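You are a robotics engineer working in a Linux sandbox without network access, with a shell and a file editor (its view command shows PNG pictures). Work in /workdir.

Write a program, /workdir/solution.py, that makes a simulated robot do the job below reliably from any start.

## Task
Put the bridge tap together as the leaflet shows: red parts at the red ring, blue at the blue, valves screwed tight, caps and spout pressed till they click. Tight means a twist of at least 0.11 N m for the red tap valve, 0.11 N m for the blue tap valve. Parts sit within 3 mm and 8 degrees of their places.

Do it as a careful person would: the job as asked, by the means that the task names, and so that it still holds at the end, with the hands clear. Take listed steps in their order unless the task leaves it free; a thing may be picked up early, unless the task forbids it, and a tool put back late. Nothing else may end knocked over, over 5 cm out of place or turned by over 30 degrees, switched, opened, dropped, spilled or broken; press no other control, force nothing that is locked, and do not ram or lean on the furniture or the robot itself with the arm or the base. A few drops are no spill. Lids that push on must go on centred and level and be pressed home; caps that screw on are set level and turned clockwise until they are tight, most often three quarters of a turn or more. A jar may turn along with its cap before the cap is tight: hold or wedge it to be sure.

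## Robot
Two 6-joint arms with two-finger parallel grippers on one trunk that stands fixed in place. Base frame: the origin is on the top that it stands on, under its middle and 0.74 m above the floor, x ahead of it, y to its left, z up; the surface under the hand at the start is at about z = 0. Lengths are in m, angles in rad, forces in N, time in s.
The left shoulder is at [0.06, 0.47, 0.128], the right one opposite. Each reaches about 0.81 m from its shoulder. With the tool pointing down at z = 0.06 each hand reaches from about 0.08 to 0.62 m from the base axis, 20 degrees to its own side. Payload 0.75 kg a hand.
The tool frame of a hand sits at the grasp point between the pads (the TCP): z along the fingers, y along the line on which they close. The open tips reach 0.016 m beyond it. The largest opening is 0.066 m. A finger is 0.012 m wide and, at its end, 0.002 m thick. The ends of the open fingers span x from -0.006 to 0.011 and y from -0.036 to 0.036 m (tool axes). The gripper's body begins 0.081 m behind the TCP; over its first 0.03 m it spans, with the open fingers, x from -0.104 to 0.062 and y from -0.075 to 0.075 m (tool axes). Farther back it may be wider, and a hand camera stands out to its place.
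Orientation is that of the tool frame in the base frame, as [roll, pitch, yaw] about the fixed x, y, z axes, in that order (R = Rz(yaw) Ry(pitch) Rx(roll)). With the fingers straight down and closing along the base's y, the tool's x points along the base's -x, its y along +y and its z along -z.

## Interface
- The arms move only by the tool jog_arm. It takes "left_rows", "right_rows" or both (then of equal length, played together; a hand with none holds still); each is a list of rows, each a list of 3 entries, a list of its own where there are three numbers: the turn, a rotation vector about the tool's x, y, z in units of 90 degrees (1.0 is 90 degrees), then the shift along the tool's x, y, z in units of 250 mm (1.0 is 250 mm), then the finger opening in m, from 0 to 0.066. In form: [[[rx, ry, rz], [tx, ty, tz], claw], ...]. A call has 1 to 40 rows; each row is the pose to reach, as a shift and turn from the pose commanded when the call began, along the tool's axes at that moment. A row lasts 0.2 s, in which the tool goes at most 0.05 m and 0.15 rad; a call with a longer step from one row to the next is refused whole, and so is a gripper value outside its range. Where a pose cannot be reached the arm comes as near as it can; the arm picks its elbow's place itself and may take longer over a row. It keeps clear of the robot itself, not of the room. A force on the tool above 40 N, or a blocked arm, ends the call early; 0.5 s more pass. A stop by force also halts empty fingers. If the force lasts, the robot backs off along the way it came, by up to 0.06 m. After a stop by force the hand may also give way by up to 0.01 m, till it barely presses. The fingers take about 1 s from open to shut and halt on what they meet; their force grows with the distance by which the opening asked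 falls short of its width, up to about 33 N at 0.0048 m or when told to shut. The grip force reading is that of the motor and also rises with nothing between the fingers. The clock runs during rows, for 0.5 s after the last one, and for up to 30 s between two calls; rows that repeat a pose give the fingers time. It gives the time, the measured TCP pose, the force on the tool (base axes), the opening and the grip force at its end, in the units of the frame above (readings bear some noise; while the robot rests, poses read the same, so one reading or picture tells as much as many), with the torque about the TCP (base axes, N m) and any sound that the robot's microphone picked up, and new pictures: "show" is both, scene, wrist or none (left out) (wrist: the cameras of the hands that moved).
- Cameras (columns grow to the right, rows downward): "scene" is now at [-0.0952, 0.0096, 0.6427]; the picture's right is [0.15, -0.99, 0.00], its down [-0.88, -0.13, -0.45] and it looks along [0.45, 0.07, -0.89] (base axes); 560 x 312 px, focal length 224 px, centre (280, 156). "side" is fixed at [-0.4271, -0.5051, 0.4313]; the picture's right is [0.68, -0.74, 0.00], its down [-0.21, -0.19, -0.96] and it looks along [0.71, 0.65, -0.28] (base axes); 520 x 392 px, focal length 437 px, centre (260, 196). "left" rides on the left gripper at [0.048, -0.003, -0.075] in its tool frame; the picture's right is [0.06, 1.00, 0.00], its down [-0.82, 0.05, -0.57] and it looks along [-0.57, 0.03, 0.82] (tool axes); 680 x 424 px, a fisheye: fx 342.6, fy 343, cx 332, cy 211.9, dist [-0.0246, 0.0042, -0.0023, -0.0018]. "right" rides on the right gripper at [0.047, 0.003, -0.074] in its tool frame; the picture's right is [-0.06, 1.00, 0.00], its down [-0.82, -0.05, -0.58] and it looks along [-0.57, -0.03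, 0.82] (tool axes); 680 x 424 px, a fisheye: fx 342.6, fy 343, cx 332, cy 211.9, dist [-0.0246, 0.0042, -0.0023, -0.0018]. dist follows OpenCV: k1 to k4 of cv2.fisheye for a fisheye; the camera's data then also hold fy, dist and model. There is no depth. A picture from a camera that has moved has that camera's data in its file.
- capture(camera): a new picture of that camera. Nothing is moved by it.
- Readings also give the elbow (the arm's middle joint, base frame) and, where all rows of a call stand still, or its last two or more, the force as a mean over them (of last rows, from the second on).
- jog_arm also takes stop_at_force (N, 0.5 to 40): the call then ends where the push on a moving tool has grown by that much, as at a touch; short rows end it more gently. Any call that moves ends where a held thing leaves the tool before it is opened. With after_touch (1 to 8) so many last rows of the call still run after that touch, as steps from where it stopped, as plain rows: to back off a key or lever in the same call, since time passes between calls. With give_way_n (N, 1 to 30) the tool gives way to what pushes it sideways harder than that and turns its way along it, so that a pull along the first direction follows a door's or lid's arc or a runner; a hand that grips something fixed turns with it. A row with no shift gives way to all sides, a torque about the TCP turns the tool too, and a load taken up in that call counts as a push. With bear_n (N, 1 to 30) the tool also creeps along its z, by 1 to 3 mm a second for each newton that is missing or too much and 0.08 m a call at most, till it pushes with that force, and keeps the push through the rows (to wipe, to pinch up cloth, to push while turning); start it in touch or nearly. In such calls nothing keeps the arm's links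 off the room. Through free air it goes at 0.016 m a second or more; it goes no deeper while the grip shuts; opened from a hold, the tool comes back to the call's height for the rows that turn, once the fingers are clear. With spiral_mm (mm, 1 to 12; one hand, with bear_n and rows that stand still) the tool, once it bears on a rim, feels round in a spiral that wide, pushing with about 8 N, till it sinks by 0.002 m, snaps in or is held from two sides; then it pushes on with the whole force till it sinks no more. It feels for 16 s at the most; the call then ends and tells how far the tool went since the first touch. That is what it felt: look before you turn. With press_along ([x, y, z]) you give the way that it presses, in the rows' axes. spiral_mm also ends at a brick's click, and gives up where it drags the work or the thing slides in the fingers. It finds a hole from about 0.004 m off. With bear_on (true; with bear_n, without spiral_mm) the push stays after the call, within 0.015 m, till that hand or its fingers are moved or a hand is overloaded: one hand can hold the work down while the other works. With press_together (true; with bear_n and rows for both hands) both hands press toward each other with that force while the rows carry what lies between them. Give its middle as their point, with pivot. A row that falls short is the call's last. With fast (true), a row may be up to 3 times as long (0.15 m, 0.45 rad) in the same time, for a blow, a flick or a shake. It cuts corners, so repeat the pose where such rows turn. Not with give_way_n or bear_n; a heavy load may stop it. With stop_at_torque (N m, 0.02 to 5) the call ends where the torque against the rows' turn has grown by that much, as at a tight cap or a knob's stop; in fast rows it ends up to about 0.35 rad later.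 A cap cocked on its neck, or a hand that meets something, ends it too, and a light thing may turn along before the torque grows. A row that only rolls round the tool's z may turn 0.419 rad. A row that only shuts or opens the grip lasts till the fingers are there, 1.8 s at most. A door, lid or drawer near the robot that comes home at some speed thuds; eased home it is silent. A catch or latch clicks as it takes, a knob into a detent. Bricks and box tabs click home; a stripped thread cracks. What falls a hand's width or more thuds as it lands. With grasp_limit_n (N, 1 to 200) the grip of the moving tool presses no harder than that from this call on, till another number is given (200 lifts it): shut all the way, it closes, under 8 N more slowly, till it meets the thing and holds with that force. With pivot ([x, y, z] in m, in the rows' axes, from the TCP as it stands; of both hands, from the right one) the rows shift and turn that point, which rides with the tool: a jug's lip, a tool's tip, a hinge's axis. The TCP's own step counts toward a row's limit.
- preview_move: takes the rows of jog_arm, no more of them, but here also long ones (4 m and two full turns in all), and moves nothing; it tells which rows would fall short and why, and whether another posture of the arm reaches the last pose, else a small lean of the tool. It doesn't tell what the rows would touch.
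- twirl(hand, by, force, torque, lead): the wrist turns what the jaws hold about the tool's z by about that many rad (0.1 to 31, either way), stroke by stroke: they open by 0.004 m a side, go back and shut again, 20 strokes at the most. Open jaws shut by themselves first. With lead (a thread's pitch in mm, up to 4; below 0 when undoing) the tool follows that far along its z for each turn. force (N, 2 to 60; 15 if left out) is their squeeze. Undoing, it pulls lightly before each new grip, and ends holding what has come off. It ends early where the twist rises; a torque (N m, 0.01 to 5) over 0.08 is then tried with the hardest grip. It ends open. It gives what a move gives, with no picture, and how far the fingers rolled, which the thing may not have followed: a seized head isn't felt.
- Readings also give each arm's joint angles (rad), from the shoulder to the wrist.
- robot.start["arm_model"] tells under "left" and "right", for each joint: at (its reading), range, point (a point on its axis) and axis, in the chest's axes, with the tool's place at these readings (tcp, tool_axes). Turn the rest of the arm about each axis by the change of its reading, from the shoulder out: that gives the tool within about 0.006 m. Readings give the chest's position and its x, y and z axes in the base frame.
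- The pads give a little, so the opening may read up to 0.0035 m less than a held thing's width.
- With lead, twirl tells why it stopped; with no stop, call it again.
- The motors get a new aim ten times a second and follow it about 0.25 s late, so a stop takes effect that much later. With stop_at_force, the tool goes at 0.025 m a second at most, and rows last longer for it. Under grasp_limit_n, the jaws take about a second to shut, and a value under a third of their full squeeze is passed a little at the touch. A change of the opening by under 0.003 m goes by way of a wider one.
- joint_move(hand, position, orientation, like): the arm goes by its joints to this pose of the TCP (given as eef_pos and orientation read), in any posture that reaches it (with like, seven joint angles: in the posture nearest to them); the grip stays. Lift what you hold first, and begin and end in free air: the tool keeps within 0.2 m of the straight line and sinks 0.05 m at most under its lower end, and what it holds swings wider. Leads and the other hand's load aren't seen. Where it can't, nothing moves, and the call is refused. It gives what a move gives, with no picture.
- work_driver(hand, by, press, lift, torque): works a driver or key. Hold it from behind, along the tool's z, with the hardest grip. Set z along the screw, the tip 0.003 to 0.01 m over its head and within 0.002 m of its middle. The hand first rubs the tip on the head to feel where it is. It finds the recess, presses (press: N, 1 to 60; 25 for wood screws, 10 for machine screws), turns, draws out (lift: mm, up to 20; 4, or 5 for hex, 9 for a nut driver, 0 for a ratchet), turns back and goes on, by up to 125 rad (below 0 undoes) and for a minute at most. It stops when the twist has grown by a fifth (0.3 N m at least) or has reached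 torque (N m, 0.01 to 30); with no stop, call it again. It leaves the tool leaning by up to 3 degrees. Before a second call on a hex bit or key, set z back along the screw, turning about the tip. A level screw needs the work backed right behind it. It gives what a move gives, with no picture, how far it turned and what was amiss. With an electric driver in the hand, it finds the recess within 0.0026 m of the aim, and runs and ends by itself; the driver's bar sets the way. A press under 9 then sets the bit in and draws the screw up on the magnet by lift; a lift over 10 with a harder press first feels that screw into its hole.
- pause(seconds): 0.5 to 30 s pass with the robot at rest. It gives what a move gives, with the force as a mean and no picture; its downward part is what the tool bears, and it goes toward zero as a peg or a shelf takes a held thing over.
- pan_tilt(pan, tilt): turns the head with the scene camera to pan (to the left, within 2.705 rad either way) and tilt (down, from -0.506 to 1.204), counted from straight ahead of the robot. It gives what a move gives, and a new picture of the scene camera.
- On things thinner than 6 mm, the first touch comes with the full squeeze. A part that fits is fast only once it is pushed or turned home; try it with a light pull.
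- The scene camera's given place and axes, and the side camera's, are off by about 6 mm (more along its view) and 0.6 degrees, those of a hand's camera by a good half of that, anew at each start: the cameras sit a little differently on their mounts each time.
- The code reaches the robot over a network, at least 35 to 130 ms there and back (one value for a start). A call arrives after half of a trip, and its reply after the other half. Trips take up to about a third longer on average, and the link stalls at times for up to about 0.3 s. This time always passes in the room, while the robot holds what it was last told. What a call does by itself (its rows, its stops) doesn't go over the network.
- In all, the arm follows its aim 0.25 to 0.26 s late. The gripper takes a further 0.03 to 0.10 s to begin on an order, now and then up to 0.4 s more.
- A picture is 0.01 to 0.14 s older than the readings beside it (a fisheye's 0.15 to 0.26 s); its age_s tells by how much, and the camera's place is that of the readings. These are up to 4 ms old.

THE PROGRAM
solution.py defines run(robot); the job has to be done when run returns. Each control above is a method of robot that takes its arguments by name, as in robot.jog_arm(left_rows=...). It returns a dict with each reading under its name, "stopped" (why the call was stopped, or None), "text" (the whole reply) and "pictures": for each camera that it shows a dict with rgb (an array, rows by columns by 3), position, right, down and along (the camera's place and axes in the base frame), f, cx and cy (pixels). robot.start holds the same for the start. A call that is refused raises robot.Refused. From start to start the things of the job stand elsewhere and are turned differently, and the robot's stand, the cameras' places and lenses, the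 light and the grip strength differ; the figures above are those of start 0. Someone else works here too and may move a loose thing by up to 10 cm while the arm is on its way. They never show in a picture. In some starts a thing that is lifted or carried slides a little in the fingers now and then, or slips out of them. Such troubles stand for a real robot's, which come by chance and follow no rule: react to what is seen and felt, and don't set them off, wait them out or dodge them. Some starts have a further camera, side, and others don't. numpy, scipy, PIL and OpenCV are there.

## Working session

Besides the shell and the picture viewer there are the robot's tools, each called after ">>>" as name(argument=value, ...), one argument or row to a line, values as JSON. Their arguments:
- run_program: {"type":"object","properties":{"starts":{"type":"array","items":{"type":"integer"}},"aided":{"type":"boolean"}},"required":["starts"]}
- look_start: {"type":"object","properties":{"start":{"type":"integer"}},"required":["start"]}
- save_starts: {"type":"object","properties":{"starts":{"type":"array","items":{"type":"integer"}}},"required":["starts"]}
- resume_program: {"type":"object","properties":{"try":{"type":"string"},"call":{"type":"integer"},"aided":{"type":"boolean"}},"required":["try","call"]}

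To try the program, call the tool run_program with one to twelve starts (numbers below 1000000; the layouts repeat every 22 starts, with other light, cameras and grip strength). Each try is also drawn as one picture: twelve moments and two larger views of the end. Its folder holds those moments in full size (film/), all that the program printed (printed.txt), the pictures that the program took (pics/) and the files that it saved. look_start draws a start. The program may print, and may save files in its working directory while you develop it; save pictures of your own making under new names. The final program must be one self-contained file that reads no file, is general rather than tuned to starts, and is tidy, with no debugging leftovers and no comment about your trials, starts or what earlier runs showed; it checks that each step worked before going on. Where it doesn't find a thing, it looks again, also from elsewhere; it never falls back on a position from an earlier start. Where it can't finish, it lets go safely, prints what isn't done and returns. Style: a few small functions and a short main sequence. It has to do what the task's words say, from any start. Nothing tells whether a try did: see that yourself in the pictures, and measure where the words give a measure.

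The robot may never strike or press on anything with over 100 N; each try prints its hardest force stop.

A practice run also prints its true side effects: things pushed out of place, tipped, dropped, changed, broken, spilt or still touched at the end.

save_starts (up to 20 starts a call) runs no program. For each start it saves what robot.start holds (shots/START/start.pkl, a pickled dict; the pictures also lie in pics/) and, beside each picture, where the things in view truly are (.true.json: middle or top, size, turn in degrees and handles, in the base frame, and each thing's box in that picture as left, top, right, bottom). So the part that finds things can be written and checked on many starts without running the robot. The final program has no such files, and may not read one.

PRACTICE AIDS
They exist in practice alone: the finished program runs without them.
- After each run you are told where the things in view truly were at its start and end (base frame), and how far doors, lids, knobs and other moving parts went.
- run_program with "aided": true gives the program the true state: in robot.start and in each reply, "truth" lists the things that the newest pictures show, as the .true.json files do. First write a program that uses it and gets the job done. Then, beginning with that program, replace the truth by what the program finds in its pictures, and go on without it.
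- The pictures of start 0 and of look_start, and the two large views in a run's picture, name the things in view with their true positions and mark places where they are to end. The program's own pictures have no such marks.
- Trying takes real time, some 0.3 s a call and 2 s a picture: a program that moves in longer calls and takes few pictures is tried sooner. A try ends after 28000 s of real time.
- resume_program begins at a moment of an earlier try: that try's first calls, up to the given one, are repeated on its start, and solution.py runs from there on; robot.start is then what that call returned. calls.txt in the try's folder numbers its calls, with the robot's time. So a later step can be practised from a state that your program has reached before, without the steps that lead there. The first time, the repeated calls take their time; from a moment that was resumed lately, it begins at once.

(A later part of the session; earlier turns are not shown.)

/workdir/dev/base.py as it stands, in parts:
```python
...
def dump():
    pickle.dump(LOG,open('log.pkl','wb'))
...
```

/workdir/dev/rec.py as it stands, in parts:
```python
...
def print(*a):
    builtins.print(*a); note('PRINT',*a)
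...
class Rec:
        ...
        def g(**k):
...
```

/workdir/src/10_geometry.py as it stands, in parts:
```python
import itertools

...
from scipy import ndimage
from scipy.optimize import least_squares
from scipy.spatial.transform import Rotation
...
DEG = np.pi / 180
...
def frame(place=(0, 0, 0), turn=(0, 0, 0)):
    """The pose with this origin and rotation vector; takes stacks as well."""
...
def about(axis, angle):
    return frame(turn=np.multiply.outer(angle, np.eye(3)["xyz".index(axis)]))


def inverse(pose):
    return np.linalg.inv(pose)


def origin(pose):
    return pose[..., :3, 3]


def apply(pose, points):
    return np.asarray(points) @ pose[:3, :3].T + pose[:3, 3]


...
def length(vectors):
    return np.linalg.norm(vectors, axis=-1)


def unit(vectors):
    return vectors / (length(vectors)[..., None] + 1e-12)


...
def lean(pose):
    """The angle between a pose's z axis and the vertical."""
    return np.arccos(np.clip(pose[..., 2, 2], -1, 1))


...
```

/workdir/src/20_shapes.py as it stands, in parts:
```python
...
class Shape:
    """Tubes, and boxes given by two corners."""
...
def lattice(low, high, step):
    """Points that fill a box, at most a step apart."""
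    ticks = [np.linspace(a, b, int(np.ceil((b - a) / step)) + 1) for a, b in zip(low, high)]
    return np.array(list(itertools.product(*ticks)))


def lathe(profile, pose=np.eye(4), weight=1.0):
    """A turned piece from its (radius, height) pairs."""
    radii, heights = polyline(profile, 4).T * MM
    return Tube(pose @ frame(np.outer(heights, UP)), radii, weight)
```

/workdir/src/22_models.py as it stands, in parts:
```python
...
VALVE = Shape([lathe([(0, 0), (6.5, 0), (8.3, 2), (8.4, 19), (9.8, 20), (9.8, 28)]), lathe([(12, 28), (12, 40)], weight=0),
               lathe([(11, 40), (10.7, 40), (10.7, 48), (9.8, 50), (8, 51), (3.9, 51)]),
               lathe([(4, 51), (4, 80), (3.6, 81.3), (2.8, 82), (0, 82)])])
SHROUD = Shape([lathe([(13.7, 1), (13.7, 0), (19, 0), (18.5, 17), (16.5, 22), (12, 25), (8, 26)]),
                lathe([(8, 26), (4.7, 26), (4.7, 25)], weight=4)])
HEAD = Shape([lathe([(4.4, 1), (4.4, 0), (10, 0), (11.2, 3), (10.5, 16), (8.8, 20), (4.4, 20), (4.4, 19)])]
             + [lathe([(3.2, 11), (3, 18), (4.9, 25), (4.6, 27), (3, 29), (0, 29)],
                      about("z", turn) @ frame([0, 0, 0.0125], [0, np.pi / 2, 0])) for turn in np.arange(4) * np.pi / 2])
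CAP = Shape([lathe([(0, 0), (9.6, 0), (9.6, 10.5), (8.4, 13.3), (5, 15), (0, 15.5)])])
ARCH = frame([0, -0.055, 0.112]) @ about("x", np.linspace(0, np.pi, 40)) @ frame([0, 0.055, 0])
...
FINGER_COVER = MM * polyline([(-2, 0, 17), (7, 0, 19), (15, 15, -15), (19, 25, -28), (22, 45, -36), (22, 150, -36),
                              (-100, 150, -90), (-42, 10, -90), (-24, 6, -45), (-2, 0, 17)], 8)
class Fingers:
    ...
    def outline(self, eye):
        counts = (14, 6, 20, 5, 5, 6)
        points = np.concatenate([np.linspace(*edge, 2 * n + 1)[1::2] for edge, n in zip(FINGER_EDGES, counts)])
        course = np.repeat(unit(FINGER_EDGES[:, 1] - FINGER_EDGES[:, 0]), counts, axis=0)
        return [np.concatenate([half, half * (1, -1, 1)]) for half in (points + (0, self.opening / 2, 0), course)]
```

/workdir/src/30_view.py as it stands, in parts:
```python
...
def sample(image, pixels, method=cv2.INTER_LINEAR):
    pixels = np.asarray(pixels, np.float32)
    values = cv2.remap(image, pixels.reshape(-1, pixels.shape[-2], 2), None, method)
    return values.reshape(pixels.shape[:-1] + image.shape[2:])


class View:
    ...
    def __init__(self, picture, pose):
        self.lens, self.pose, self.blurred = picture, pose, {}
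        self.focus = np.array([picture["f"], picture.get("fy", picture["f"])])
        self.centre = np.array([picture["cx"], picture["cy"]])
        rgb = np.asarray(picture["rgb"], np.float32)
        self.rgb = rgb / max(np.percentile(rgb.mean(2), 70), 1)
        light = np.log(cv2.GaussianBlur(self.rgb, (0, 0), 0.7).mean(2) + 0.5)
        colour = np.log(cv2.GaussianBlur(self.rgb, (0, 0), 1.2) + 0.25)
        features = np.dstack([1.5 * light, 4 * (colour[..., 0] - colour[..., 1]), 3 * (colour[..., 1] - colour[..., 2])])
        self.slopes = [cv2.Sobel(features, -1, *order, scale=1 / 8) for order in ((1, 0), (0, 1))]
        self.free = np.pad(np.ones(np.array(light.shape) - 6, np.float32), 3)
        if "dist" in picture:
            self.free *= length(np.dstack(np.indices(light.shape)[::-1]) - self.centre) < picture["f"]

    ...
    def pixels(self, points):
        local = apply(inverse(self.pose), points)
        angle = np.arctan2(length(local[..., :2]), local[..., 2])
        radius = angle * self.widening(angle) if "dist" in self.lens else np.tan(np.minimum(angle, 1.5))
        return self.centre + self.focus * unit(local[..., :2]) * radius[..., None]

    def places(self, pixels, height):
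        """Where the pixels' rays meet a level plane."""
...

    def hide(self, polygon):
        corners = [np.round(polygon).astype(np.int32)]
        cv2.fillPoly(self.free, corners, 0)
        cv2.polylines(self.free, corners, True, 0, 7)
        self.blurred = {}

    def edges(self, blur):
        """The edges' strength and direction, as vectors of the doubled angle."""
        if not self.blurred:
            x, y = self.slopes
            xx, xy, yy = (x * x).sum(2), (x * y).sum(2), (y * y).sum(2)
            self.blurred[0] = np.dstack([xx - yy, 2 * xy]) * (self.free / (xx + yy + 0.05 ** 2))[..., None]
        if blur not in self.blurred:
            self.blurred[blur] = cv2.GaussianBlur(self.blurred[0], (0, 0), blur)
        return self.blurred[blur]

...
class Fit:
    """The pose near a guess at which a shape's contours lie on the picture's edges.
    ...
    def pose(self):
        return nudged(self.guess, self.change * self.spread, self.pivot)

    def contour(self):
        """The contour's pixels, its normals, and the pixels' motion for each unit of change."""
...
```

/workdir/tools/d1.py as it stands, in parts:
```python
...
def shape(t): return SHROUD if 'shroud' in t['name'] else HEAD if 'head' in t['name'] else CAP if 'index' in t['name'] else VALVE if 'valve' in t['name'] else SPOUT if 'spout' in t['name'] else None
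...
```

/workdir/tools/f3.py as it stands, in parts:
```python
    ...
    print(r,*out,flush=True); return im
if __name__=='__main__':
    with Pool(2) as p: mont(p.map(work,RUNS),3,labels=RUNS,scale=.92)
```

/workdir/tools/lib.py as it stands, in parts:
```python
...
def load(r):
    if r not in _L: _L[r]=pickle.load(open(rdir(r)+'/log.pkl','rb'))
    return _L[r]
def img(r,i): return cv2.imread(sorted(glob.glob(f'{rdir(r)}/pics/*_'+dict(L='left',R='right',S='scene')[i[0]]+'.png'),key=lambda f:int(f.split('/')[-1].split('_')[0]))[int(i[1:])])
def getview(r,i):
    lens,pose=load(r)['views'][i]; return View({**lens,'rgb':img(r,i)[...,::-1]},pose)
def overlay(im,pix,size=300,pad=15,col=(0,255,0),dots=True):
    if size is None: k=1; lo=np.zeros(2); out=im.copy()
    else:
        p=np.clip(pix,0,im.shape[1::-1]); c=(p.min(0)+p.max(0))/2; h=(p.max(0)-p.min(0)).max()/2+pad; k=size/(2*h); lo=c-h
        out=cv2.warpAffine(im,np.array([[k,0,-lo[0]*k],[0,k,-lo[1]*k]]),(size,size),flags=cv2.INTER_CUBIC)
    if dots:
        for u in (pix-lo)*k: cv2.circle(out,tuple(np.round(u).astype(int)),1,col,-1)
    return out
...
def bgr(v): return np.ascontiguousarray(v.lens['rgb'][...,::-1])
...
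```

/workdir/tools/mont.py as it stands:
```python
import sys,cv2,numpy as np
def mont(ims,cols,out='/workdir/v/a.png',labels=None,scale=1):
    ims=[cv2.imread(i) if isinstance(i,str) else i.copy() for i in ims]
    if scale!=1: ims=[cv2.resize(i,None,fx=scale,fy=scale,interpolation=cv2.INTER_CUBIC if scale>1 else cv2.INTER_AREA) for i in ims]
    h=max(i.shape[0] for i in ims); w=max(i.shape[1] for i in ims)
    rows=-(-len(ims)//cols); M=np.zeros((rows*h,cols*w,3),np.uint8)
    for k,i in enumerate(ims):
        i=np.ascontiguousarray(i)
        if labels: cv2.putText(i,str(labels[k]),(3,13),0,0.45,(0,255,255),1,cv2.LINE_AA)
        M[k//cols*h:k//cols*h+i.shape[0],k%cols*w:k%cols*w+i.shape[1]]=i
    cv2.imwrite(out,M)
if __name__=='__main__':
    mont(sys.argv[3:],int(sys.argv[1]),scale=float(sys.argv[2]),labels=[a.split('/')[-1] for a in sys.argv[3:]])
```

```bash
cd /workdir/tools; export OMP_NUM_THREADS=1; cat > f4.py <<'E'
from lib import *
RUNS=[23,25,26,28,31,33,37,38,39,41,42,43]
def tints(v,s):
    c=np.log(cv2.GaussianBlur(v.rgb,(0,0),s)+0.1); t=c[...,:1]-c[...,1:]
    G=v.places(np.dstack(np.indices(v.free.shape)[::-1]),0); ok=(v.free>0)&(G[...,0]>0)&(G[...,0]<.55)&(abs(G[...,1])<.6)
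    return t-np.median(t[ok],0),ok
S={}
for r in RUNS:
    for i,(l,t0),T in load(r)['keep']['shots']:
        if l not in('scene','scene2','close','dropped'): continue
        v=getview(r,i); t,ok=tints(v,0.8 if i[0]=='S' else 1.5)
        for o in ([t0] if t0 else T):
            if 'size' not in o or max(o['size'])>.1 or not any(k in o['name'] for k in ('valve','head','index')): continue
            c=np.array(o['centre']); p=v.pixels(c); rad=length(v.pixels(c+v.pose[:3,0]*(max(o['size'])/2+(.012 if i[0]=='S' else .004)))-p)
            m=length(np.dstack(np.indices(v.free.shape)[::-1])-p)<rad
            if m.any(): S.setdefault((i[0]=='S',o['name']),[]).append([t[m,0].max(),t[m,0].min(),t[m,1].min(),(t[m,0]-.3*t[m,1]).max()])
for k,v in sorted(S.items()): print(k,len(v),*[np.percentile(x,[0,5,50,95,100]) for x in np.transpose(v)])
ims=[]
for r,i in ((33,'L10'),(38,'L9'),(43,'L11'),(26,'L20'),(28,'L3'),(41,'R9')):
    v=getview(r,i); t,ok=tints(v,1.5); o=np.zeros(t.shape[:2]+(3,),np.uint8)
    o[t[...,1]<-.15]=80; o[t[...,1]<-.25]=200; o[t[...,1]<-.9]=(255,0,0); o[t[...,0]>.25]=(0,0,100); o[t[...,0]>.45]=(0,0,255)
    ims+=[bgr(v),o]
mont(ims,4,scale=.56)
E
python3 f4.py
```

```text
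(False, 'blue index cap') 12 [-0.01 -0.01  0.02  0.04  0.05] [-0.67 -0.66 -0.59 -0.37 -0.25] [-1.63 -1.59 -1.44 -1.07 -0.8 ] [0.01 0.02 0.03 0.04 0.04]
(False, 'blue tap valve') 15 [0.21 0.22 0.23 0.29 0.32] [-0.73 -0.72 -0.68 -0.63 -0.63] [-1.67 -1.66 -1.59 -1.51 -1.51] [0.07 0.08 0.1  0.14 0.15]
(False, 'cross head') 34 [0.01 0.02 0.07 0.15 0.27] [-0.68 -0.19 -0.17 -0.12 -0.12] [-1.61 -0.59 -0.5  -0.43 -0.41] [0.01 0.02 0.04 0.07 0.09]
(False, 'red index cap') 21 [0.87 0.88 0.96 1.09 1.17] [-0.02 -0.01  0.02  0.04  0.04] [-0.05 -0.04  0.08  0.16  0.2 ] [0.66 0.67 0.72 0.83 0.88]
(False, 'red tap valve') 20 [0.95 0.95 1.   1.06 1.08] [-0.69 -0.64 -0.08 -0.02 -0.01] [-1.63 -1.59 -0.16 -0.04 -0.01] [0.69 0.71 0.75 0.8  0.8 ]
(False, 'valve shroud') 35 [nan nan nan nan nan] [nan nan nan nan nan] [nan nan nan nan nan] [nan nan nan nan nan]
(True, 'blue index cap') 24 [-0.01  0.    0.05  0.08  0.1 ] [-0.49 -0.46 -0.38 -0.27 -0.25] [-1.35 -1.32 -1.17 -0.96 -0.94] [0.02 0.03 0.05 0.07 0.08]
(True, 'blue tap valve') 24 [0.13 0.14 0.19 0.87 0.9 ] [-0.38 -0.34 -0.23 -0.16 -0.15] [-1.21 -1.13 -0.97 -0.83 -0.82] [0.05 0.09 0.13 0.59 0.63]
(True, 'cross head') 48 [-0.01  0.    0.04  0.14  0.66] [-0.22 -0.19 -0.16 -0.13 -0.11] [-0.88 -0.52 -0.48 -0.37 -0.27] [0.   0.01 0.02 0.06 0.43]
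(True, 'red index cap') 24 [0.53 0.55 0.75 0.89 1.06] [-0.04 -0.02  0.02  0.03  0.03] [-0.18 -0.04  0.13  0.17  0.19] [0.4  0.42 0.56 0.65 0.79]
(True, 'red tap valve') 24 [0.48 0.54 0.68 0.88 0.9 ] [-0.29 -0.21 -0.06 -0.    0.  ] [-1.07 -0.82 -0.11  0.01  0.02] [0.3  0.32 0.43 0.6  0.63]
(True, 'valve shroud') 48 [-0.03 -0.    0.03  0.11  0.13] [-0.2  -0.19 -0.17 -0.14 -0.12] [-0.55 -0.53 -0.47 -0.4  -0.38] [0.01 0.01 0.03 0.06 0.11]
numpy/_core/fromnumeric.py:3860: RuntimeWarning: Mean of empty slice.
  return _methods._mean(a, axis=axis, dtype=dtype,
numpy/_core/_methods.py:136: RuntimeWarning: invalid value encountered in divide
  ret = um.true_divide(
```

View /workdir/v/a.png

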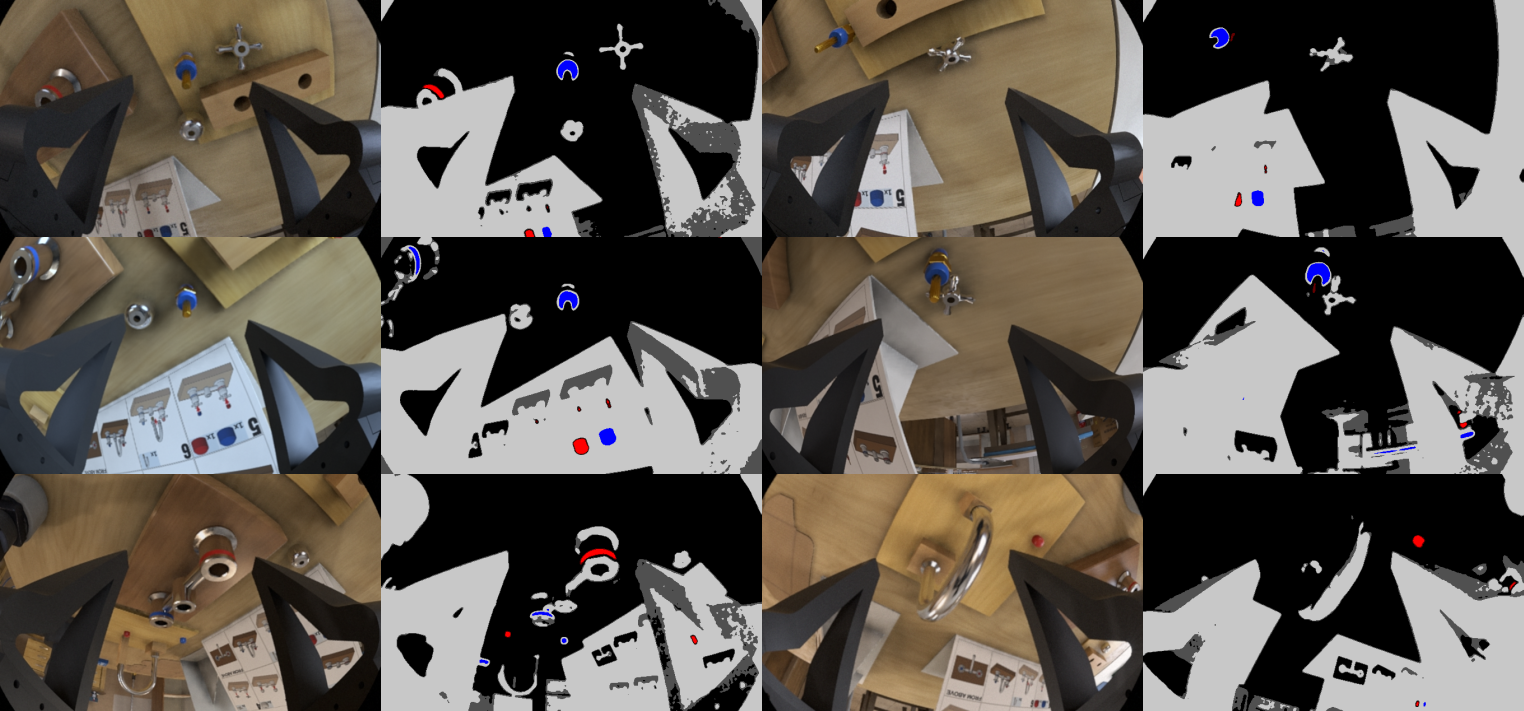

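```bash
cd /workdir && python3 - <<'E'
p='src/22_models.py'; s=open(p).read()
s=s.replace('CAP = Shape([lathe([(0, 0), (9.6, 0),','CAP = Shape([lathe([(4.2, 1), (4.2, 0), (9.6, 0),')
open(p,'w').write(s)
p='src/30_view.py'; s=open(p).read()
s=s.replace('''    def edges(self, blur):''','''    def hide_thing(self, shape, pose):
        for tube in shape.tubes:
            rings = self.pixels(apply(pose, tube.grid)).astype(np.float32)
            for pair in zip(rings, rings[1:]):
                self.hide(cv2.convexHull(np.concatenate(pair)))

    @functools.cached_property
    def tints(self):
        """Masks of what is red, blue or grey beside the wood of the bench."""
        colour = np.log(cv2.GaussianBlur(self.rgb, (0, 0), self.focus[0] / 270) + 0.1)
        warmth = colour[..., :1] - colour[..., 1:]
        bench = length(self.places(np.dstack(np.indices(self.free.shape)[::-1]), 0) - (0.25, 0, 0)) < 0.55
        redness, warmth = np.moveaxis(warmth - np.median(warmth[bench & (self.free > 0)], 0), -1, 0)
        blue = warmth < -0.72
        return {"red": redness > 0.38, "blue": blue, "grey": (warmth < -0.22) & ~ndimage.binary_dilation(blue, iterations=3)}

    def edges(self, blur):''')
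open(p,'w').write(s)
p='src/10_geometry.py'; s=open(p).read()
s=s.replace('import itertools','import functools\nimport itertools').replace('from scipy.optimize import least_squares','from scipy.spatial import KDTree')
open(p,'w').write(s)
E
cat > src/35_search.py <<'E'


# ---------------------------------------------------------------- finding things

def scan(view, shape, turns, places, blur):
    """For each turn the place at which the contour lies best on the picture's edges; the best poses come first."""
    found = []
    for turn in turns:
        points, course = shape.outline(apply(inverse(turn), origin(view.pose) - places.mean(0)))
        pixels, ahead = (view.pixels(apply(turn, points + step * course)[::2] + places[:, None]) for step in (0, 1e-4))
        x, y = np.moveaxis(unit(ahead - pixels), -1, 0)
        scores = (sample(view.edges(blur), pixels) * np.dstack([y * y - x * x, -2 * x * y])).sum(2).mean(1)
        found.append((scores.max(), frame(places[scores.argmax()]) @ turn))
    return [pose for _, pose in sorted(found, key=lambda entry: -entry[0])]


def circle(count):
    return np.arange(count) * 2 * np.pi / count


def attitudes(shape, tip):
    """The ways in which a shape can lie tipped so far, turned about its middle."""
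    spins = circle(24)[:6] if shape is HEAD else np.zeros(1)
    turns = about("z", circle(int(1 + 23 * np.sin(tip))))[:, None] @ about("y", tip) @ about("z", spins)
    return turns.reshape(-1, 4, 4) @ frame(-shape.middle)
E
cd tools; export OMP_NUM_THREADS=1; cat > f5.py <<'E'
from lib import *
import time
from multiprocessing import Pool
RUNS=[23,25,26,28,31,33,37,38,39,41,42,43]
NAME={VALVE:'tap valve',CAP:'index',SHROUD:'shroud',HEAD:'head'}
TIPS={VALVE:(0,90),CAP:(0,90,137,180),SHROUD:(0,25,90,180),HEAD:(0,28,180)}
def hidden(r,i):
    v=getview(r,i); tool=v.pose@inverse(load(r)['keep']['mount']['LR'.index(i[0])])
    for side in (1,-1): v.hide(v.pixels(apply(tool,(FINGER_COVER+(0,.033,0))*(1,side,1))))
    return v
def work(r):
    out=[]
    for i,(l,t),T in load(r)['keep']['shots']:
        if l not in('close','dropped') or not any(n in t['name'] for n in NAME.values()) or min(length(np.subtract(o['centre'],t['centre'])) for o in T)>.003: continue
        t0=time.time(); v=hidden(r,i); col='red' if 'red' in t['name'] else 'blue' if 'blue' in t['name'] else 'grey'
        m=ndimage.binary_closing(v.tints[col]&(v.free>0),iterations=3); lab,n=ndimage.label(m); B=[np.argwhere(lab==k+1)[:,::-1] for k in range(n)]; B=[b for b in B if len(b)>40]
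        b=min(B,key=lambda b:length(b.mean(0)-v.pixels(np.array(t['centre'])))); res=[]
        for S in ((SHROUD,HEAD) if col=='grey' else (VALVE,CAP)):
            for tip in TIPS[S]:
                turns=attitudes(S,tip*DEG); z=.005-apply(turns[0],S.cloud)[:,2].min(); w=S.size*.35
                P=scan(v,S,turns,v.places(b.mean(0),z)+lattice((-w,-w,0),(w,w,0),.002),2)[0]
                f=Fit(v,S,P,(2,2,5,6,6,6),pivot=frame(apply(P,S.middle)))
                pix=f.contour()[0]; u=hidden(r,i); u.hide_thing(S,f.pose); cover=1-u.free[b[:,1],b[:,0]].mean(); area=(v.free-u.free).sum()
                res.append(dict(name=NAME[S],tip=tip,q=f.quality,cover=cover,area=area,lean=lean(f.pose)/DEG,pix=pix,err=(apply(f.pose,S.middle)-t['centre'])*1e3,fill=len(b)*cover/area))
        out.append((r,i,t,res,time.time()-t0))
    return out
if __name__=='__main__':
    with Pool(2) as p: pickle.dump(sum(p.map(work,RUNS),[]),open('../v/rec.pkl','wb'))
E
time python3 f5.py; cat > f6.py <<'E'
from lib import *
D=pickle.load(open('../v/rec.pkl','rb')); ims=[];lab=[]; print(len(D),np.mean([d[-1] for d in D]))
for r,i,t,res,_ in D:
    res.sort(key=lambda x:-x['q']*x['cover']); ok=lambda x:x['name'] in t['name'] and abs(x['lean']-t['tilt'])<14
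    good=[x for x in res if ok(x)]; bad=[x for x in res if not ok(x)][0]; g=good[0] if good else res[1]
    if not good or g['q']*g['cover']<1.05*bad['q']*bad['cover']:
        print(r,i,t['name'],t['tilt'],*['| %s %d l%d q%.2f c%.2f'%(x['name'],x['tip'],x['lean'],x['q'],x['cover']) for x in (g,bad)],'' if good else 'NONE')
        ims+=[overlay(img(r,i),x['pix'],150,6) for x in (g,bad)]; lab+=['%d %s %d'%(r,i,t['tilt']),'%d'%bad['lean']]
mont(ims[:80],10,labels=lab)
E
python3 f6.py
```

```text
137 2.0621997474753946
23 L7 cross head 5 | head 0 l2 q0.46 c1.00 | head 180 l175 q0.45 c1.00 
23 L11 valve shroud 0 | shroud 0 l4 q0.54 c1.00 | shroud 90 l92 q0.52 c1.00 
25 L10 cross head 0 | head 0 l1 q0.42 c1.00 | head 180 l177 q0.40 c1.00 
25 L11 valve shroud 0 | shroud 0 l7 q0.35 c1.00 | shroud 25 l25 q0.38 c1.00 
25 L12 valve shroud 0 | shroud 0 l2 q0.50 c1.00 | shroud 90 l89 q0.50 c1.00 
25 R6 blue index cap 0 | index 0 l5 q0.43 c1.00 | index 137 l140 q0.49 c1.00 
25 L19 red tap valve 90 | tap valve 90 l84 q0.32 c1.00 | index 137 l139 q0.50 c1.00 
25 L21 valve shroud 0 | shroud 0 l4 q0.41 c1.00 | shroud 90 l96 q0.39 c1.00 
25 R12 red index cap 180 | index 180 l178 q0.62 c1.00 | index 0 l9 q0.69 c1.00 
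26 L12 valve shroud 0 | shroud 0 l2 q0.45 c1.00 | shroud 90 l90 q0.46 c1.00 
26 L19 red tap valve 90 | tap valve 90 l91 q0.61 c1.00 | index 90 l88 q0.61 c1.00 
26 L21 valve shroud 0 | shroud 0 l3 q0.48 c1.00 | shroud 90 l94 q0.47 c1.00 
28 L19 red tap valve 90 | tap valve 90 l81 q0.43 c1.00 | index 90 l91 q0.49 c0.89 
28 L20 cross head 180 | head 180 l177 q0.44 c1.00 | head 0 l2 q0.44 c1.00 
28 R12 valve shroud 0 | shroud 0 l2 q0.40 c1.00 | shroud 90 l96 q0.49 c1.00 
31 L8 valve shroud 0 | shroud 0 l3 q0.40 c1.00 | shroud 90 l96 q0.48 c1.00 
31 L17 cross head 180 | head 180 l175 q0.43 c1.00 | head 0 l4 q0.43 c1.00 
31 L18 red tap valve 90 | tap valve 90 l97 q0.58 c1.00 | index 90 l82 q0.56 c1.00 
37 R8 blue index cap 0 | index 0 l0 q0.55 c1.00 | index 90 l89 q0.68 c1.00 
37 L21 cross head 180 | head 180 l177 q0.14 c0.06 | shroud 90 l94 q0.33 c0.05 
37 R12 red index cap 180 | index 180 l177 q0.58 c1.00 | index 0 l8 q0.72 c1.00 
38 R12 red index cap 137 | index 137 l138 q0.45 c1.00 | index 90 l91 q0.48 c1.00 
39 L6 cross head 0 | head 0 l1 q0.09 c0.03 | shroud 0 l0 q0.16 c0.04 
39 L19 cross head 180 | head 180 l177 q0.45 c1.00 | head 0 l2 q0.45 c1.00 
39 L20 valve shroud 0 | shroud 0 l0 q0.49 c0.05 | shroud 180 l177 q0.60 c0.06 
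39 L21 red tap valve 87 | tap valve 90 l86 q0.58 c1.00 | index 90 l83 q0.55 c1.00 
41 R7 blue index cap 137 | index 137 l138 q0.46 c1.00 | index 0 l5 q0.64 c1.00 
41 L17 valve shroud 0 | shroud 0 l2 q0.49 c1.00 | shroud 90 l96 q0.51 c1.00 
41 R12 red index cap 180 | index 180 l179 q0.45 c1.00 | index 0 l8 q0.64 c1.00 
42 L7 valve shroud 0 | shroud 0 l3 q0.53 c1.00 | shroud 90 l92 q0.54 c1.00 
42 L11 cross head 0 | head 0 l0 q0.45 c1.00 | shroud 0 l7 q0.53 c0.81 
42 L12 valve shroud 0 | shroud 0 l8 q0.46 c1.00 | shroud 90 l96 q0.47 c1.00 
43 L10 valve shroud 0 | shroud 0 l1 q0.37 c1.00 | shroud 90 l93 q0.39 c1.00 
43 L19 cross head 180 | head 180 l178 q0.36 c1.00 | head 0 l6 q0.41 c1.00 
real	2m25.806s
user	4m36.058s
sys	0m4.222s
```

View /workdir/v/a.png

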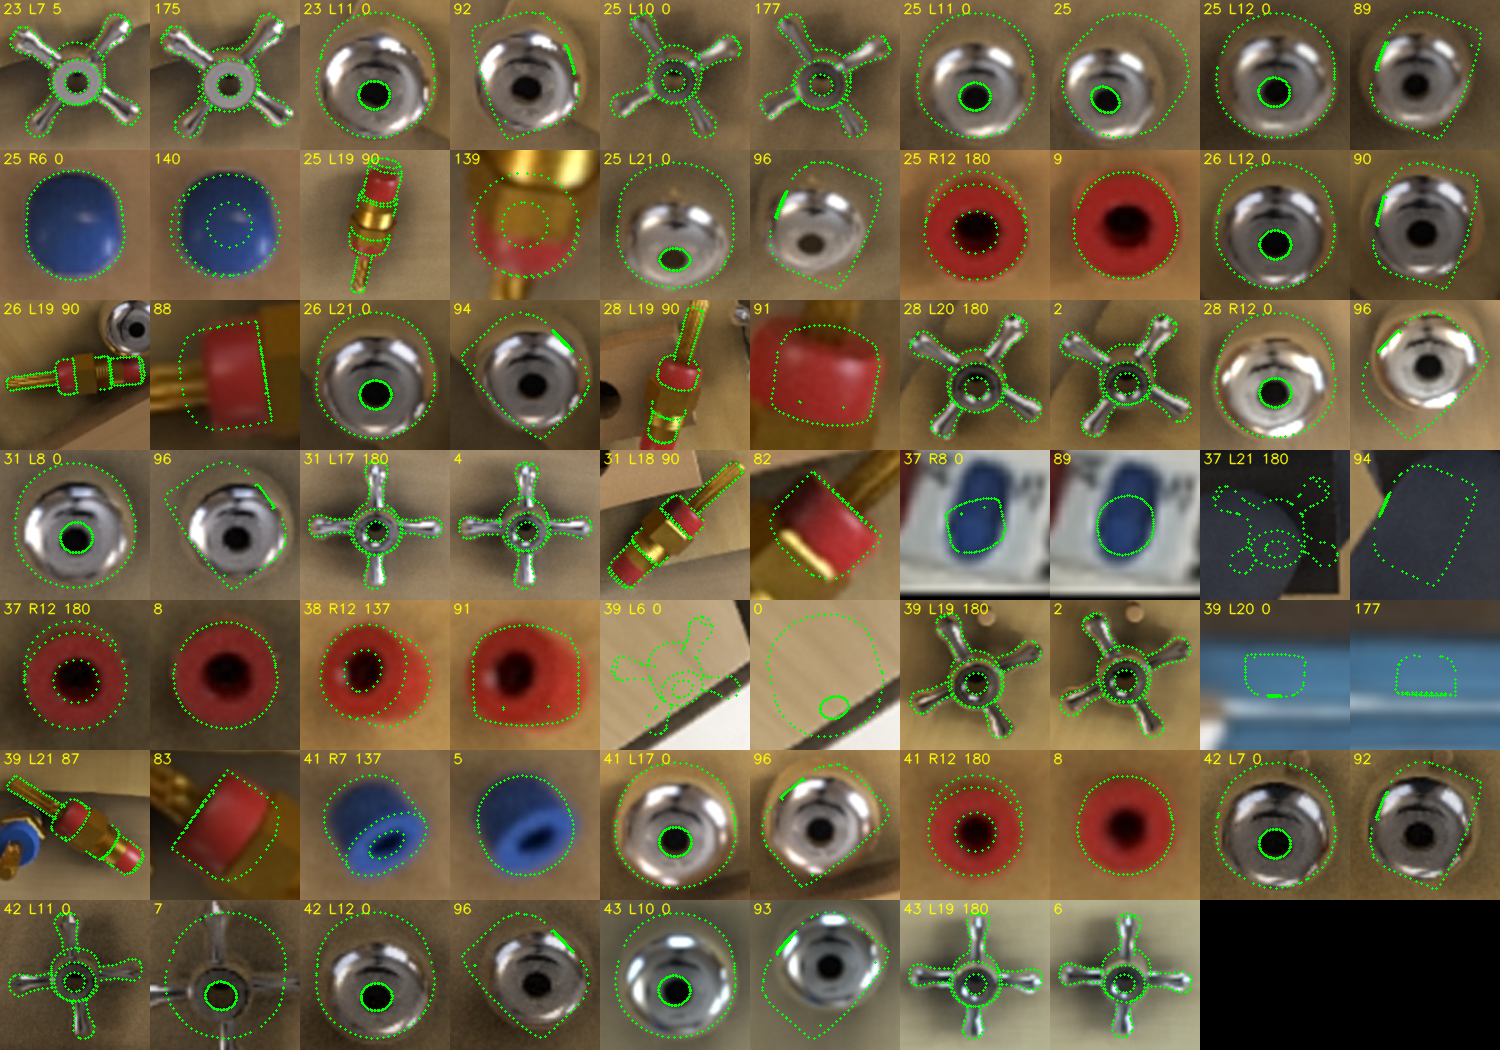

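```bash
cd /workdir && python3 - <<'E'
p='src/30_view.py'; s=open(p).read()
s=s.rstrip()+'''
        self.weights=weights; self.pix=pixels
        _, cells, counts = np.unique(pixels // 3, axis=0, return_inverse=True, return_counts=True)
        self.evidence = ((weights - 0.2 * sample(self.view.free, pixels)) / counts[cells]).sum()
'''
s=s.replace('''        for tube in shape.tubes:
            rings = self.pixels(apply(pose, tube.grid)).astype(np.float32)
            for pair in zip(rings, rings[1:]):
                self.hide(cv2.convexHull(np.concatenate(pair)))
''','''        for tube in shape.tubes:
            rings = self.pixels(apply(pose, tube.grid)).astype(np.float32)
            for pair in zip(rings, rings[1:]):
                self.hide(cv2.convexHull(np.concatenate(pair)))
''')
open(p,'w').write(s)
p='tools/f5.py'; s=open(p).read()
s=s.replace("res.append(dict(","res.append(dict(w=f.weights,wp=f.pix,fr=sample(v.free,f.pix),")
s=s.replace("; res=[]\n","; res=[]\n        if length(b.mean(0)-v.pixels(np.array(t['centre'])))>60: continue\n")
open(p,'w').write(s)
E
cd tools; export OMP_NUM_THREADS=1; python3 f5.py;  cat > f6.py <<'E'
from lib import *
D=pickle.load(open('../v/rec.pkl','rb')); ims=[];lab=[]; print(len(D),np.mean([d[-1] for d in D])); base=float(sys.argv[1])
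E={}
for r,i,t,res,_ in D:
    for x in res:
        _,c,n=np.unique(x['wp']//3,axis=0,return_inverse=True,return_counts=True); x['e']=((x['w']-base*x['fr'])/n[c]).sum()*x['cover']
    res.sort(key=lambda x:-x['e']); ok=lambda x:x['name'] in t['name'] and abs(x['lean']-t['tilt'])<14
    good=[x for x in res if ok(x)]; bad=[x for x in res if not ok(x)][0]; g=good[0] if good else res[1]; E.setdefault(g['name'],[]).append(g['e'])
    if not good or g['e']<1.1*bad['e']:
        print(r,i,t['name'],t['tilt'],*['| %s %d l%d q%.2f c%.2f e%.1f'%(x['name'],x['tip'],x['lean'],x['q'],x['cover'],x['e']) for x in (g,bad)],'' if good else 'NONE')
        ims+=[overlay(img(r,i),x['pix'],150,6) for x in (g,bad)]; lab+=['%d %s %d'%(r,i,t['tilt']),'%d'%bad['lean']]
mont(ims[:80],10,labels=lab); print({k:np.percentile(v,[0,10,50,100]) for k,v in E.items()})
E
python3 f6.py 0.15
```

```text
133 2.020682272158171
23 L7 cross head 5 | head 0 l2 q0.46 c1.00 e44.8 | head 180 l175 q0.45 c1.00 e43.4 
23 R6 red index cap 0 | index 0 l6 q0.73 c1.00 e14.1 | index 180 l174 q0.51 c1.00 e15.8 
23 L17 valve shroud 0 | shroud 0 l3 q0.54 c1.00 e21.2 | head 0 l6 q0.29 c0.88 e19.5 
25 L10 cross head 0 | head 0 l1 q0.42 c1.00 e37.3 | head 180 l177 q0.40 c1.00 e36.4 
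25 L11 valve shroud 0 | shroud 0 l7 q0.35 c1.00 e12.6 | shroud 180 l172 q0.32 c1.00 e20.8 
25 L12 valve shroud 0 | shroud 0 l2 q0.50 c1.00 e26.7 | shroud 180 l176 q0.40 c1.00 e32.4 
25 R6 blue index cap 0 | index 0 l5 q0.43 c1.00 e10.7 | index 137 l140 q0.49 c1.00 e18.4 
25 L19 red tap valve 90 | tap valve 90 l84 q0.32 c1.00 e18.9 | tap valve 0 l4 q0.36 c1.00 e20.9 
25 L21 valve shroud 0 | shroud 0 l4 q0.41 c1.00 e16.3 | shroud 180 l176 q0.29 c1.00 e15.0 
26 L7 valve shroud 0 | shroud 0 l4 q0.48 c1.00 e17.9 | shroud 180 l173 q0.32 c1.00 e21.5 
28 L11 valve shroud 0 | shroud 0 l7 q0.39 c1.00 e13.7 | head 180 l173 q0.29 c0.97 e18.3 
28 R7 red index cap 0 | index 0 l5 q0.75 c1.00 e16.1 | index 180 l175 q0.48 c1.00 e15.1 
28 L20 cross head 180 | head 180 l177 q0.44 c1.00 e43.4 | head 0 l2 q0.44 c1.00 e44.9 
28 R12 valve shroud 0 | shroud 0 l2 q0.40 c1.00 e15.2 | shroud 180 l175 q0.37 c1.00 e25.5 
31 L8 valve shroud 0 | shroud 0 l3 q0.40 c1.00 e18.0 | shroud 180 l176 q0.33 c1.00 e20.9 
31 R7 blue index cap 0 | index 0 l3 q0.84 c1.00 e18.0 | index 180 l173 q0.62 c1.00 e17.7 
31 L17 cross head 180 | head 180 l175 q0.43 c1.00 e42.7 | head 0 l4 q0.43 c1.00 e39.8 
33 L9 cross head 0 | head 0 l0 q0.44 c1.00 e36.2 | head 180 l178 q0.41 c1.00 e33.6 
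33 L11 valve shroud 0 | shroud 0 l3 q0.49 c1.00 e26.1 | shroud 180 l171 q0.37 c1.00 e27.5 
37 L9 valve shroud 0 | shroud 0 l2 q0.44 c1.00 e19.3 | shroud 180 l171 q0.38 c1.00 e21.2 
37 R6 red index cap 0 | index 0 l3 q0.87 c1.00 e26.3 | index 180 l172 q0.59 c1.00 e24.3 
37 L19 valve shroud 27 | shroud 25 l27 q0.59 c1.00 e29.3 | shroud 180 l171 q0.39 c1.00 e28.8 
37 R12 red index cap 180 | index 180 l177 q0.58 c1.00 e20.6 | index 137 l140 q0.50 c1.00 e19.6 
38 L11 valve shroud 15 | shroud 25 l21 q0.50 c1.00 e18.0 | head 0 l3 q0.33 c0.88 e21.2 
38 L18 valve shroud 0 | shroud 0 l3 q0.54 c1.00 e21.4 | shroud 25 l20 q0.50 c1.00 e20.8 
39 R6 blue index cap 0 | index 0 l4 q0.88 c1.00 e19.7 | index 180 l174 q0.58 c1.00 e17.9 
39 L19 cross head 180 | head 180 l177 q0.45 c1.00 e44.0 | head 0 l2 q0.45 c1.00 e43.9 
41 L6 cross head 0 | head 0 l1 q0.46 c1.00 e45.9 | head 180 l175 q0.44 c1.00 e43.2 
41 L7 valve shroud 18 | shroud 25 l26 q0.42 c1.00 e12.3 | head 0 l3 q0.25 c0.86 e11.5 
41 R6 red index cap 0 | index 0 l4 q0.80 c1.00 e17.1 | index 180 l173 q0.57 c1.00 e16.4 
41 R7 blue index cap 137 | index 137 l138 q0.46 c1.00 e13.3 | index 0 l5 q0.64 c1.00 e12.6 
42 L11 cross head 0 | head 0 l0 q0.45 c1.00 e42.7 | head 180 l177 q0.41 c1.00 e40.6 
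42 L12 valve shroud 0 | shroud 0 l8 q0.46 c1.00 e22.5 | shroud 180 l178 q0.34 c1.00 e25.6 
42 L21 valve shroud 90 | shroud 90 l99 q0.44 c1.00 e13.8 | shroud 0 l3 q0.40 c1.00 e19.1 
43 L10 valve shroud 0 | shroud 0 l1 q0.37 c1.00 e16.0 | shroud 180 l176 q0.27 c1.00 e14.9 
43 L19 cross head 180 | head 180 l178 q0.36 c1.00 e33.3 | head 0 l6 q0.41 c1.00 e32.6 
43 L20 valve shroud 90 | shroud 90 l100 q0.43 c1.00 e8.8 | head 28 l28 q0.26 c0.96 e11.2 
{'shroud': array([ 8.77, 13.73, 21.69, 55.35]), 'head': array([33.09, 36.36, 43.01, 57.04]), 'tap valve': array([15.44, 22.34, 33.3 , 53.32]), 'index': array([10.66, 13.48, 18.16, 28.96])}
```

```bash
cd /workdir && python3 - <<'E'
p='src/30_view.py'; s=open(p).read()
a=s.index("        self.weights=weights"); s=s[:a]
a=s.index("    def hide(self, polygon):"); b=s.index("    @functools.cached_property")
s=s[:a]+'''    def painted(self, shape, pose):
        """A drawing of a shape with a number for each tube, odd where it would mirror the ceiling."""
        faces = []
        for index, tube in enumerate(shape.tubes):
            grid, normals = apply(pose, tube.grid), unit(tube.normals) @ pose[:3, :3].T
            pixels, sight = self.pixels(grid), (grid[1:, 1:] + grid[:-1, :-1]) / 2 - origin(self.pose)
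            corners = np.stack([pixels[1:, 1:], pixels[1:, :-1], pixels[:-1, :-1], pixels[:-1, 1:]], 2)
            facing = (sight * normals).sum(-1)
            numbers = 2 * index + 2 + (sight[..., 2] > 2 * facing * normals[..., 2])
            faces += zip(length(sight)[facing < 0], numbers[facing < 0].tolist(), (16 * corners[facing < 0]).astype(np.int32))
        drawing = np.zeros(self.free.shape, np.uint8)
        for _, number, corners in sorted(faces, key=lambda face: -face[0]):
            cv2.fillConvexPoly(drawing, corners, number, shift=4)
        return drawing

    def hide(self, drawing, margin=3):
        self.free[ndimage.binary_dilation(drawing, iterations=margin)] = 0
        self.blurred = {}

'''+s[b:]
s=s.replace('''        features = np.dstack''','''        self.features = features = np.dstack''')
open(p,'w').write(s)
p='src/22_models.py'; s=open(p).read()
a=s.index('VALVE = '); b=s.index('ARCH = ')
s=s[:a]+'''VALVE = Shape([lathe([(0, 0), (6.5, 0), (8.3, 2), (8.4, 12)]), lathe([(8.4, 12), (8.4, 19), (9.8, 20), (9.8, 28)]),
               lathe([(9.8, 28), (12, 28), (12, 40), (11, 40)], weight=0),
               lathe([(11, 40), (10.7, 40), (10.7, 48), (9.8, 50), (8, 51), (3.9, 51)]),
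               lathe([(4, 51), (4, 80), (3.6, 81.3), (2.8, 82), (0, 82)])])
SHROUD = Shape([lathe([(0, 1), (13.7, 1), (13.7, 0), (19, 0), (18.5, 17), (16.5, 22), (12, 25), (8, 26)]),
                lathe([(8, 26), (4.7, 26), (4.7, 25)], weight=4), lathe([(4.7, 26), (0, 26)])])
HEAD = Shape([lathe([(4.4, 1), (4.4, 0), (10, 0), (11.2, 3), (10.5, 16), (8.8, 20), (4.4, 20), (4.4, 19)]),
              lathe([(0, 0), (4.4, 0)]), lathe([(4.4, 20), (0, 20)])]
             + [lathe([(3.2, 11), (3, 18), (4.9, 25), (4.6, 27), (3, 29), (0, 29)],
                      about("z", turn) @ frame([0, 0, 0.0125], [0, np.pi / 2, 0])) for turn in np.arange(4) * np.pi / 2])
CAP = Shape([lathe([(4.2, 1), (4.2, 0), (9.6, 0), (9.6, 10.5), (8.4, 13.3), (5, 15), (0, 15.5)]), lathe([(0, 0), (4.2, 0)])])
'''.replace('(0, 1), (13.7, 1), (13.7, 0)','(13.7, 1), (13.7, 0)').replace('lathe([(4.7, 26), (0, 26)])','lathe([(4.7, 26), (0, 26)]), lathe([(0, 0), (13.7, 0)])')+s[b:]
open(p,'w').write(s)
p='tools/f5.py'; s=open(p).read()
s=s.replace("v.hide(v.pixels(apply(tool,(FINGER_COVER+(0,.033,0))*(1,side,1))))","v.hide(cv2.fillPoly(np.zeros(v.free.shape,np.uint8),[v.pixels(apply(tool,(FINGER_COVER+(0,.033,0))*(1,side,1))).astype(np.int32)],1))")
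a=s.index("                pix=f.contour()"); b=s.index("        out.append((r,i")
s=s[:a]+'''                pix=f.contour()[0]; d=v.painted(S,f.pose); win=(length(np.dstack(np.indices(v.free.shape)[::-1])-b.mean(0))<100)&(v.free>0); F=v.features[win]; k=d[win]; F=F-np.median(F,0)
                ex=np.sum([len(F[k==j])*F[k==j].mean(0)**2 for j in np.unique(k) if j],0)
                res.append(dict(name=NAME[S],tip=tip,q=f.quality,ex=ex,cover=(d[b[:,1],b[:,0]]>0).mean(),lean=lean(f.pose)/DEG,pix=pix,err=(apply(f.pose,S.middle)-t['centre'])*1e3))
'''+s[b:]
open(p,'w').write(s)
E
cd tools; export OMP_NUM_THREADS=1; python3 f5.py;  cat > f6.py <<'E'
from lib import *
D=pickle.load(open('../v/rec.pkl','rb')); ims=[];lab=[]; print(len(D),np.mean([d[-1] for d in D]))
def test(wl,pq,show=False):
  E={}; nb=0; ms=[]
  for r,i,t,res,_ in D:
    for x in res: x['e']=(x['ex']*(wl,1,1)).sum()*x['q']**pq
    res.sort(key=lambda x:-x['e']); ok=lambda x:x['name'] in t['name'] and (abs(x['lean']-t['tilt'])<14 or x['name']=='head' and abs(180-x['lean']-t['tilt'])<14)
    good=[x for x in res if ok(x)]; bad=[x for x in res if not ok(x)][0]; g=good[0] if good else res[1]; E.setdefault(g['name'],[]).append(g['e']); ms.append(g['e']/bad['e'])
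    if show and (not good or g['e']<1.03*bad['e']):
        print(r,i,t['name'],t['tilt'],*['| %s %d l%d q%.2f c%.2f e%.0f %s'%(x['name'],x['tip'],x['lean'],x['q'],x['cover'],x['e'],x['ex'].astype(int)) for x in (g,bad)],'' if good else 'NONE')
        ims.extend([overlay(img(r,i),x['pix'],150,6) for x in (g,bad)]); lab.extend(['%d %s %d'%(r,i,t['tilt']),'%d'%bad['lean']])
  ms=np.array(ms); return int((ms<1).sum()),int((ms<.9).sum())
for wl in (0,.3,1,3): print(wl,[test(wl,pq) for pq in (0,.25,.5,1,2)])
test(float(sys.argv[1]),float(sys.argv[2]),True); mont(ims[:80],10,labels=lab)
E
python3 f6.py 1 .5
```

```text
133 1.8431112945527959
0 [(27, 2), (12, 1), (12, 3), (12, 5), (13, 9)]
0.3 [(20, 2), (8, 2), (9, 3), (13, 4), (14, 9)]
1 [(23, 5), (12, 5), (13, 5), (13, 6), (16, 12)]
3 [(38, 18), (25, 16), (22, 12), (20, 14), (18, 15)]
25 R6 blue index cap 0 | index 0 l5 q0.43 c1.00 e2622 [ 156 1519 2332] | index 137 l140 q0.49 c1.00 e2830 [ 151 1552 2334] 
25 L19 red tap valve 90 | tap valve 90 l102 q0.35 c1.00 e3389 [ 283 3739 1685] | tap valve 0 l4 q0.37 c0.87 e3642 [ 371 4159 1485] 
25 L20 cross head 180 | head 180 l177 q0.42 c0.98 e498 [217 157 388] | shroud 25 l25 q0.39 c0.75 e491 [396 118 268] 
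25 R12 red index cap 180 | index 180 l178 q0.62 c1.00 e4117 [ 356 4280  571] | index 0 l9 q0.69 c0.98 e4240 [ 291 4224  578] 
33 L12 cross head 0 | head 0 l2 q0.39 c0.98 e497 [283 126 381] | shroud 0 l8 q0.44 c0.74 e510 [431  89 248] 
37 R12 red index cap 180 | index 180 l177 q0.58 c1.00 e2808 [ 183 3275  226] | index 0 l8 q0.72 c1.00 e3099 [ 129 3283  230] 
38 L7 cross head 0 | head 0 l1 q0.42 c0.99 e455 [388  59 253] | shroud 25 l23 q0.44 c0.74 e579 [658  52 159] 
38 R12 red index cap 137 | index 137 l138 q0.45 c1.00 e3065 [ 393 3833  364] | index 90 l91 q0.48 c0.96 e3072 [ 341 3745  347] 
41 L11 cross head 0 | head 0 l0 q0.44 c1.00 e492 [196 124 418] | shroud 25 l28 q0.47 c0.72 e488 [404  75 234] 
41 R7 blue index cap 137 | index 137 l138 q0.46 c1.00 e1592 [  86  767 1490] | index 0 l5 q0.64 c0.99 e1966 [  67  840 1557] 
41 R12 red index cap 180 | index 180 l179 q0.45 c1.00 e1774 [ 176 2183  282] | index 0 l8 q0.64 c1.00 e2106 [ 141 2204  288] 
42 L8 cross head 0 | head 0 l2 q0.51 c1.00 e434 [229  88 289] | shroud 0 l8 q0.52 c0.71 e508 [473  58 170] 
42 L11 cross head 0 | head 0 l0 q0.45 c0.98 e500 [222 129 392] | shroud 0 l7 q0.53 c0.71 e503 [359  92 235] 
42 L21 valve shroud 90 | shroud 90 l99 q0.44 c0.96 e730 [ 52 266 776] | shroud 0 l3 q0.40 c1.00 e824 [130 313 857] 
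43 L6 cross head 0 | head 0 l4 q0.47 c0.88 e589 [331  92 435] | shroud 25 l26 q0.31 c0.78 e643 [697  65 389] 
```

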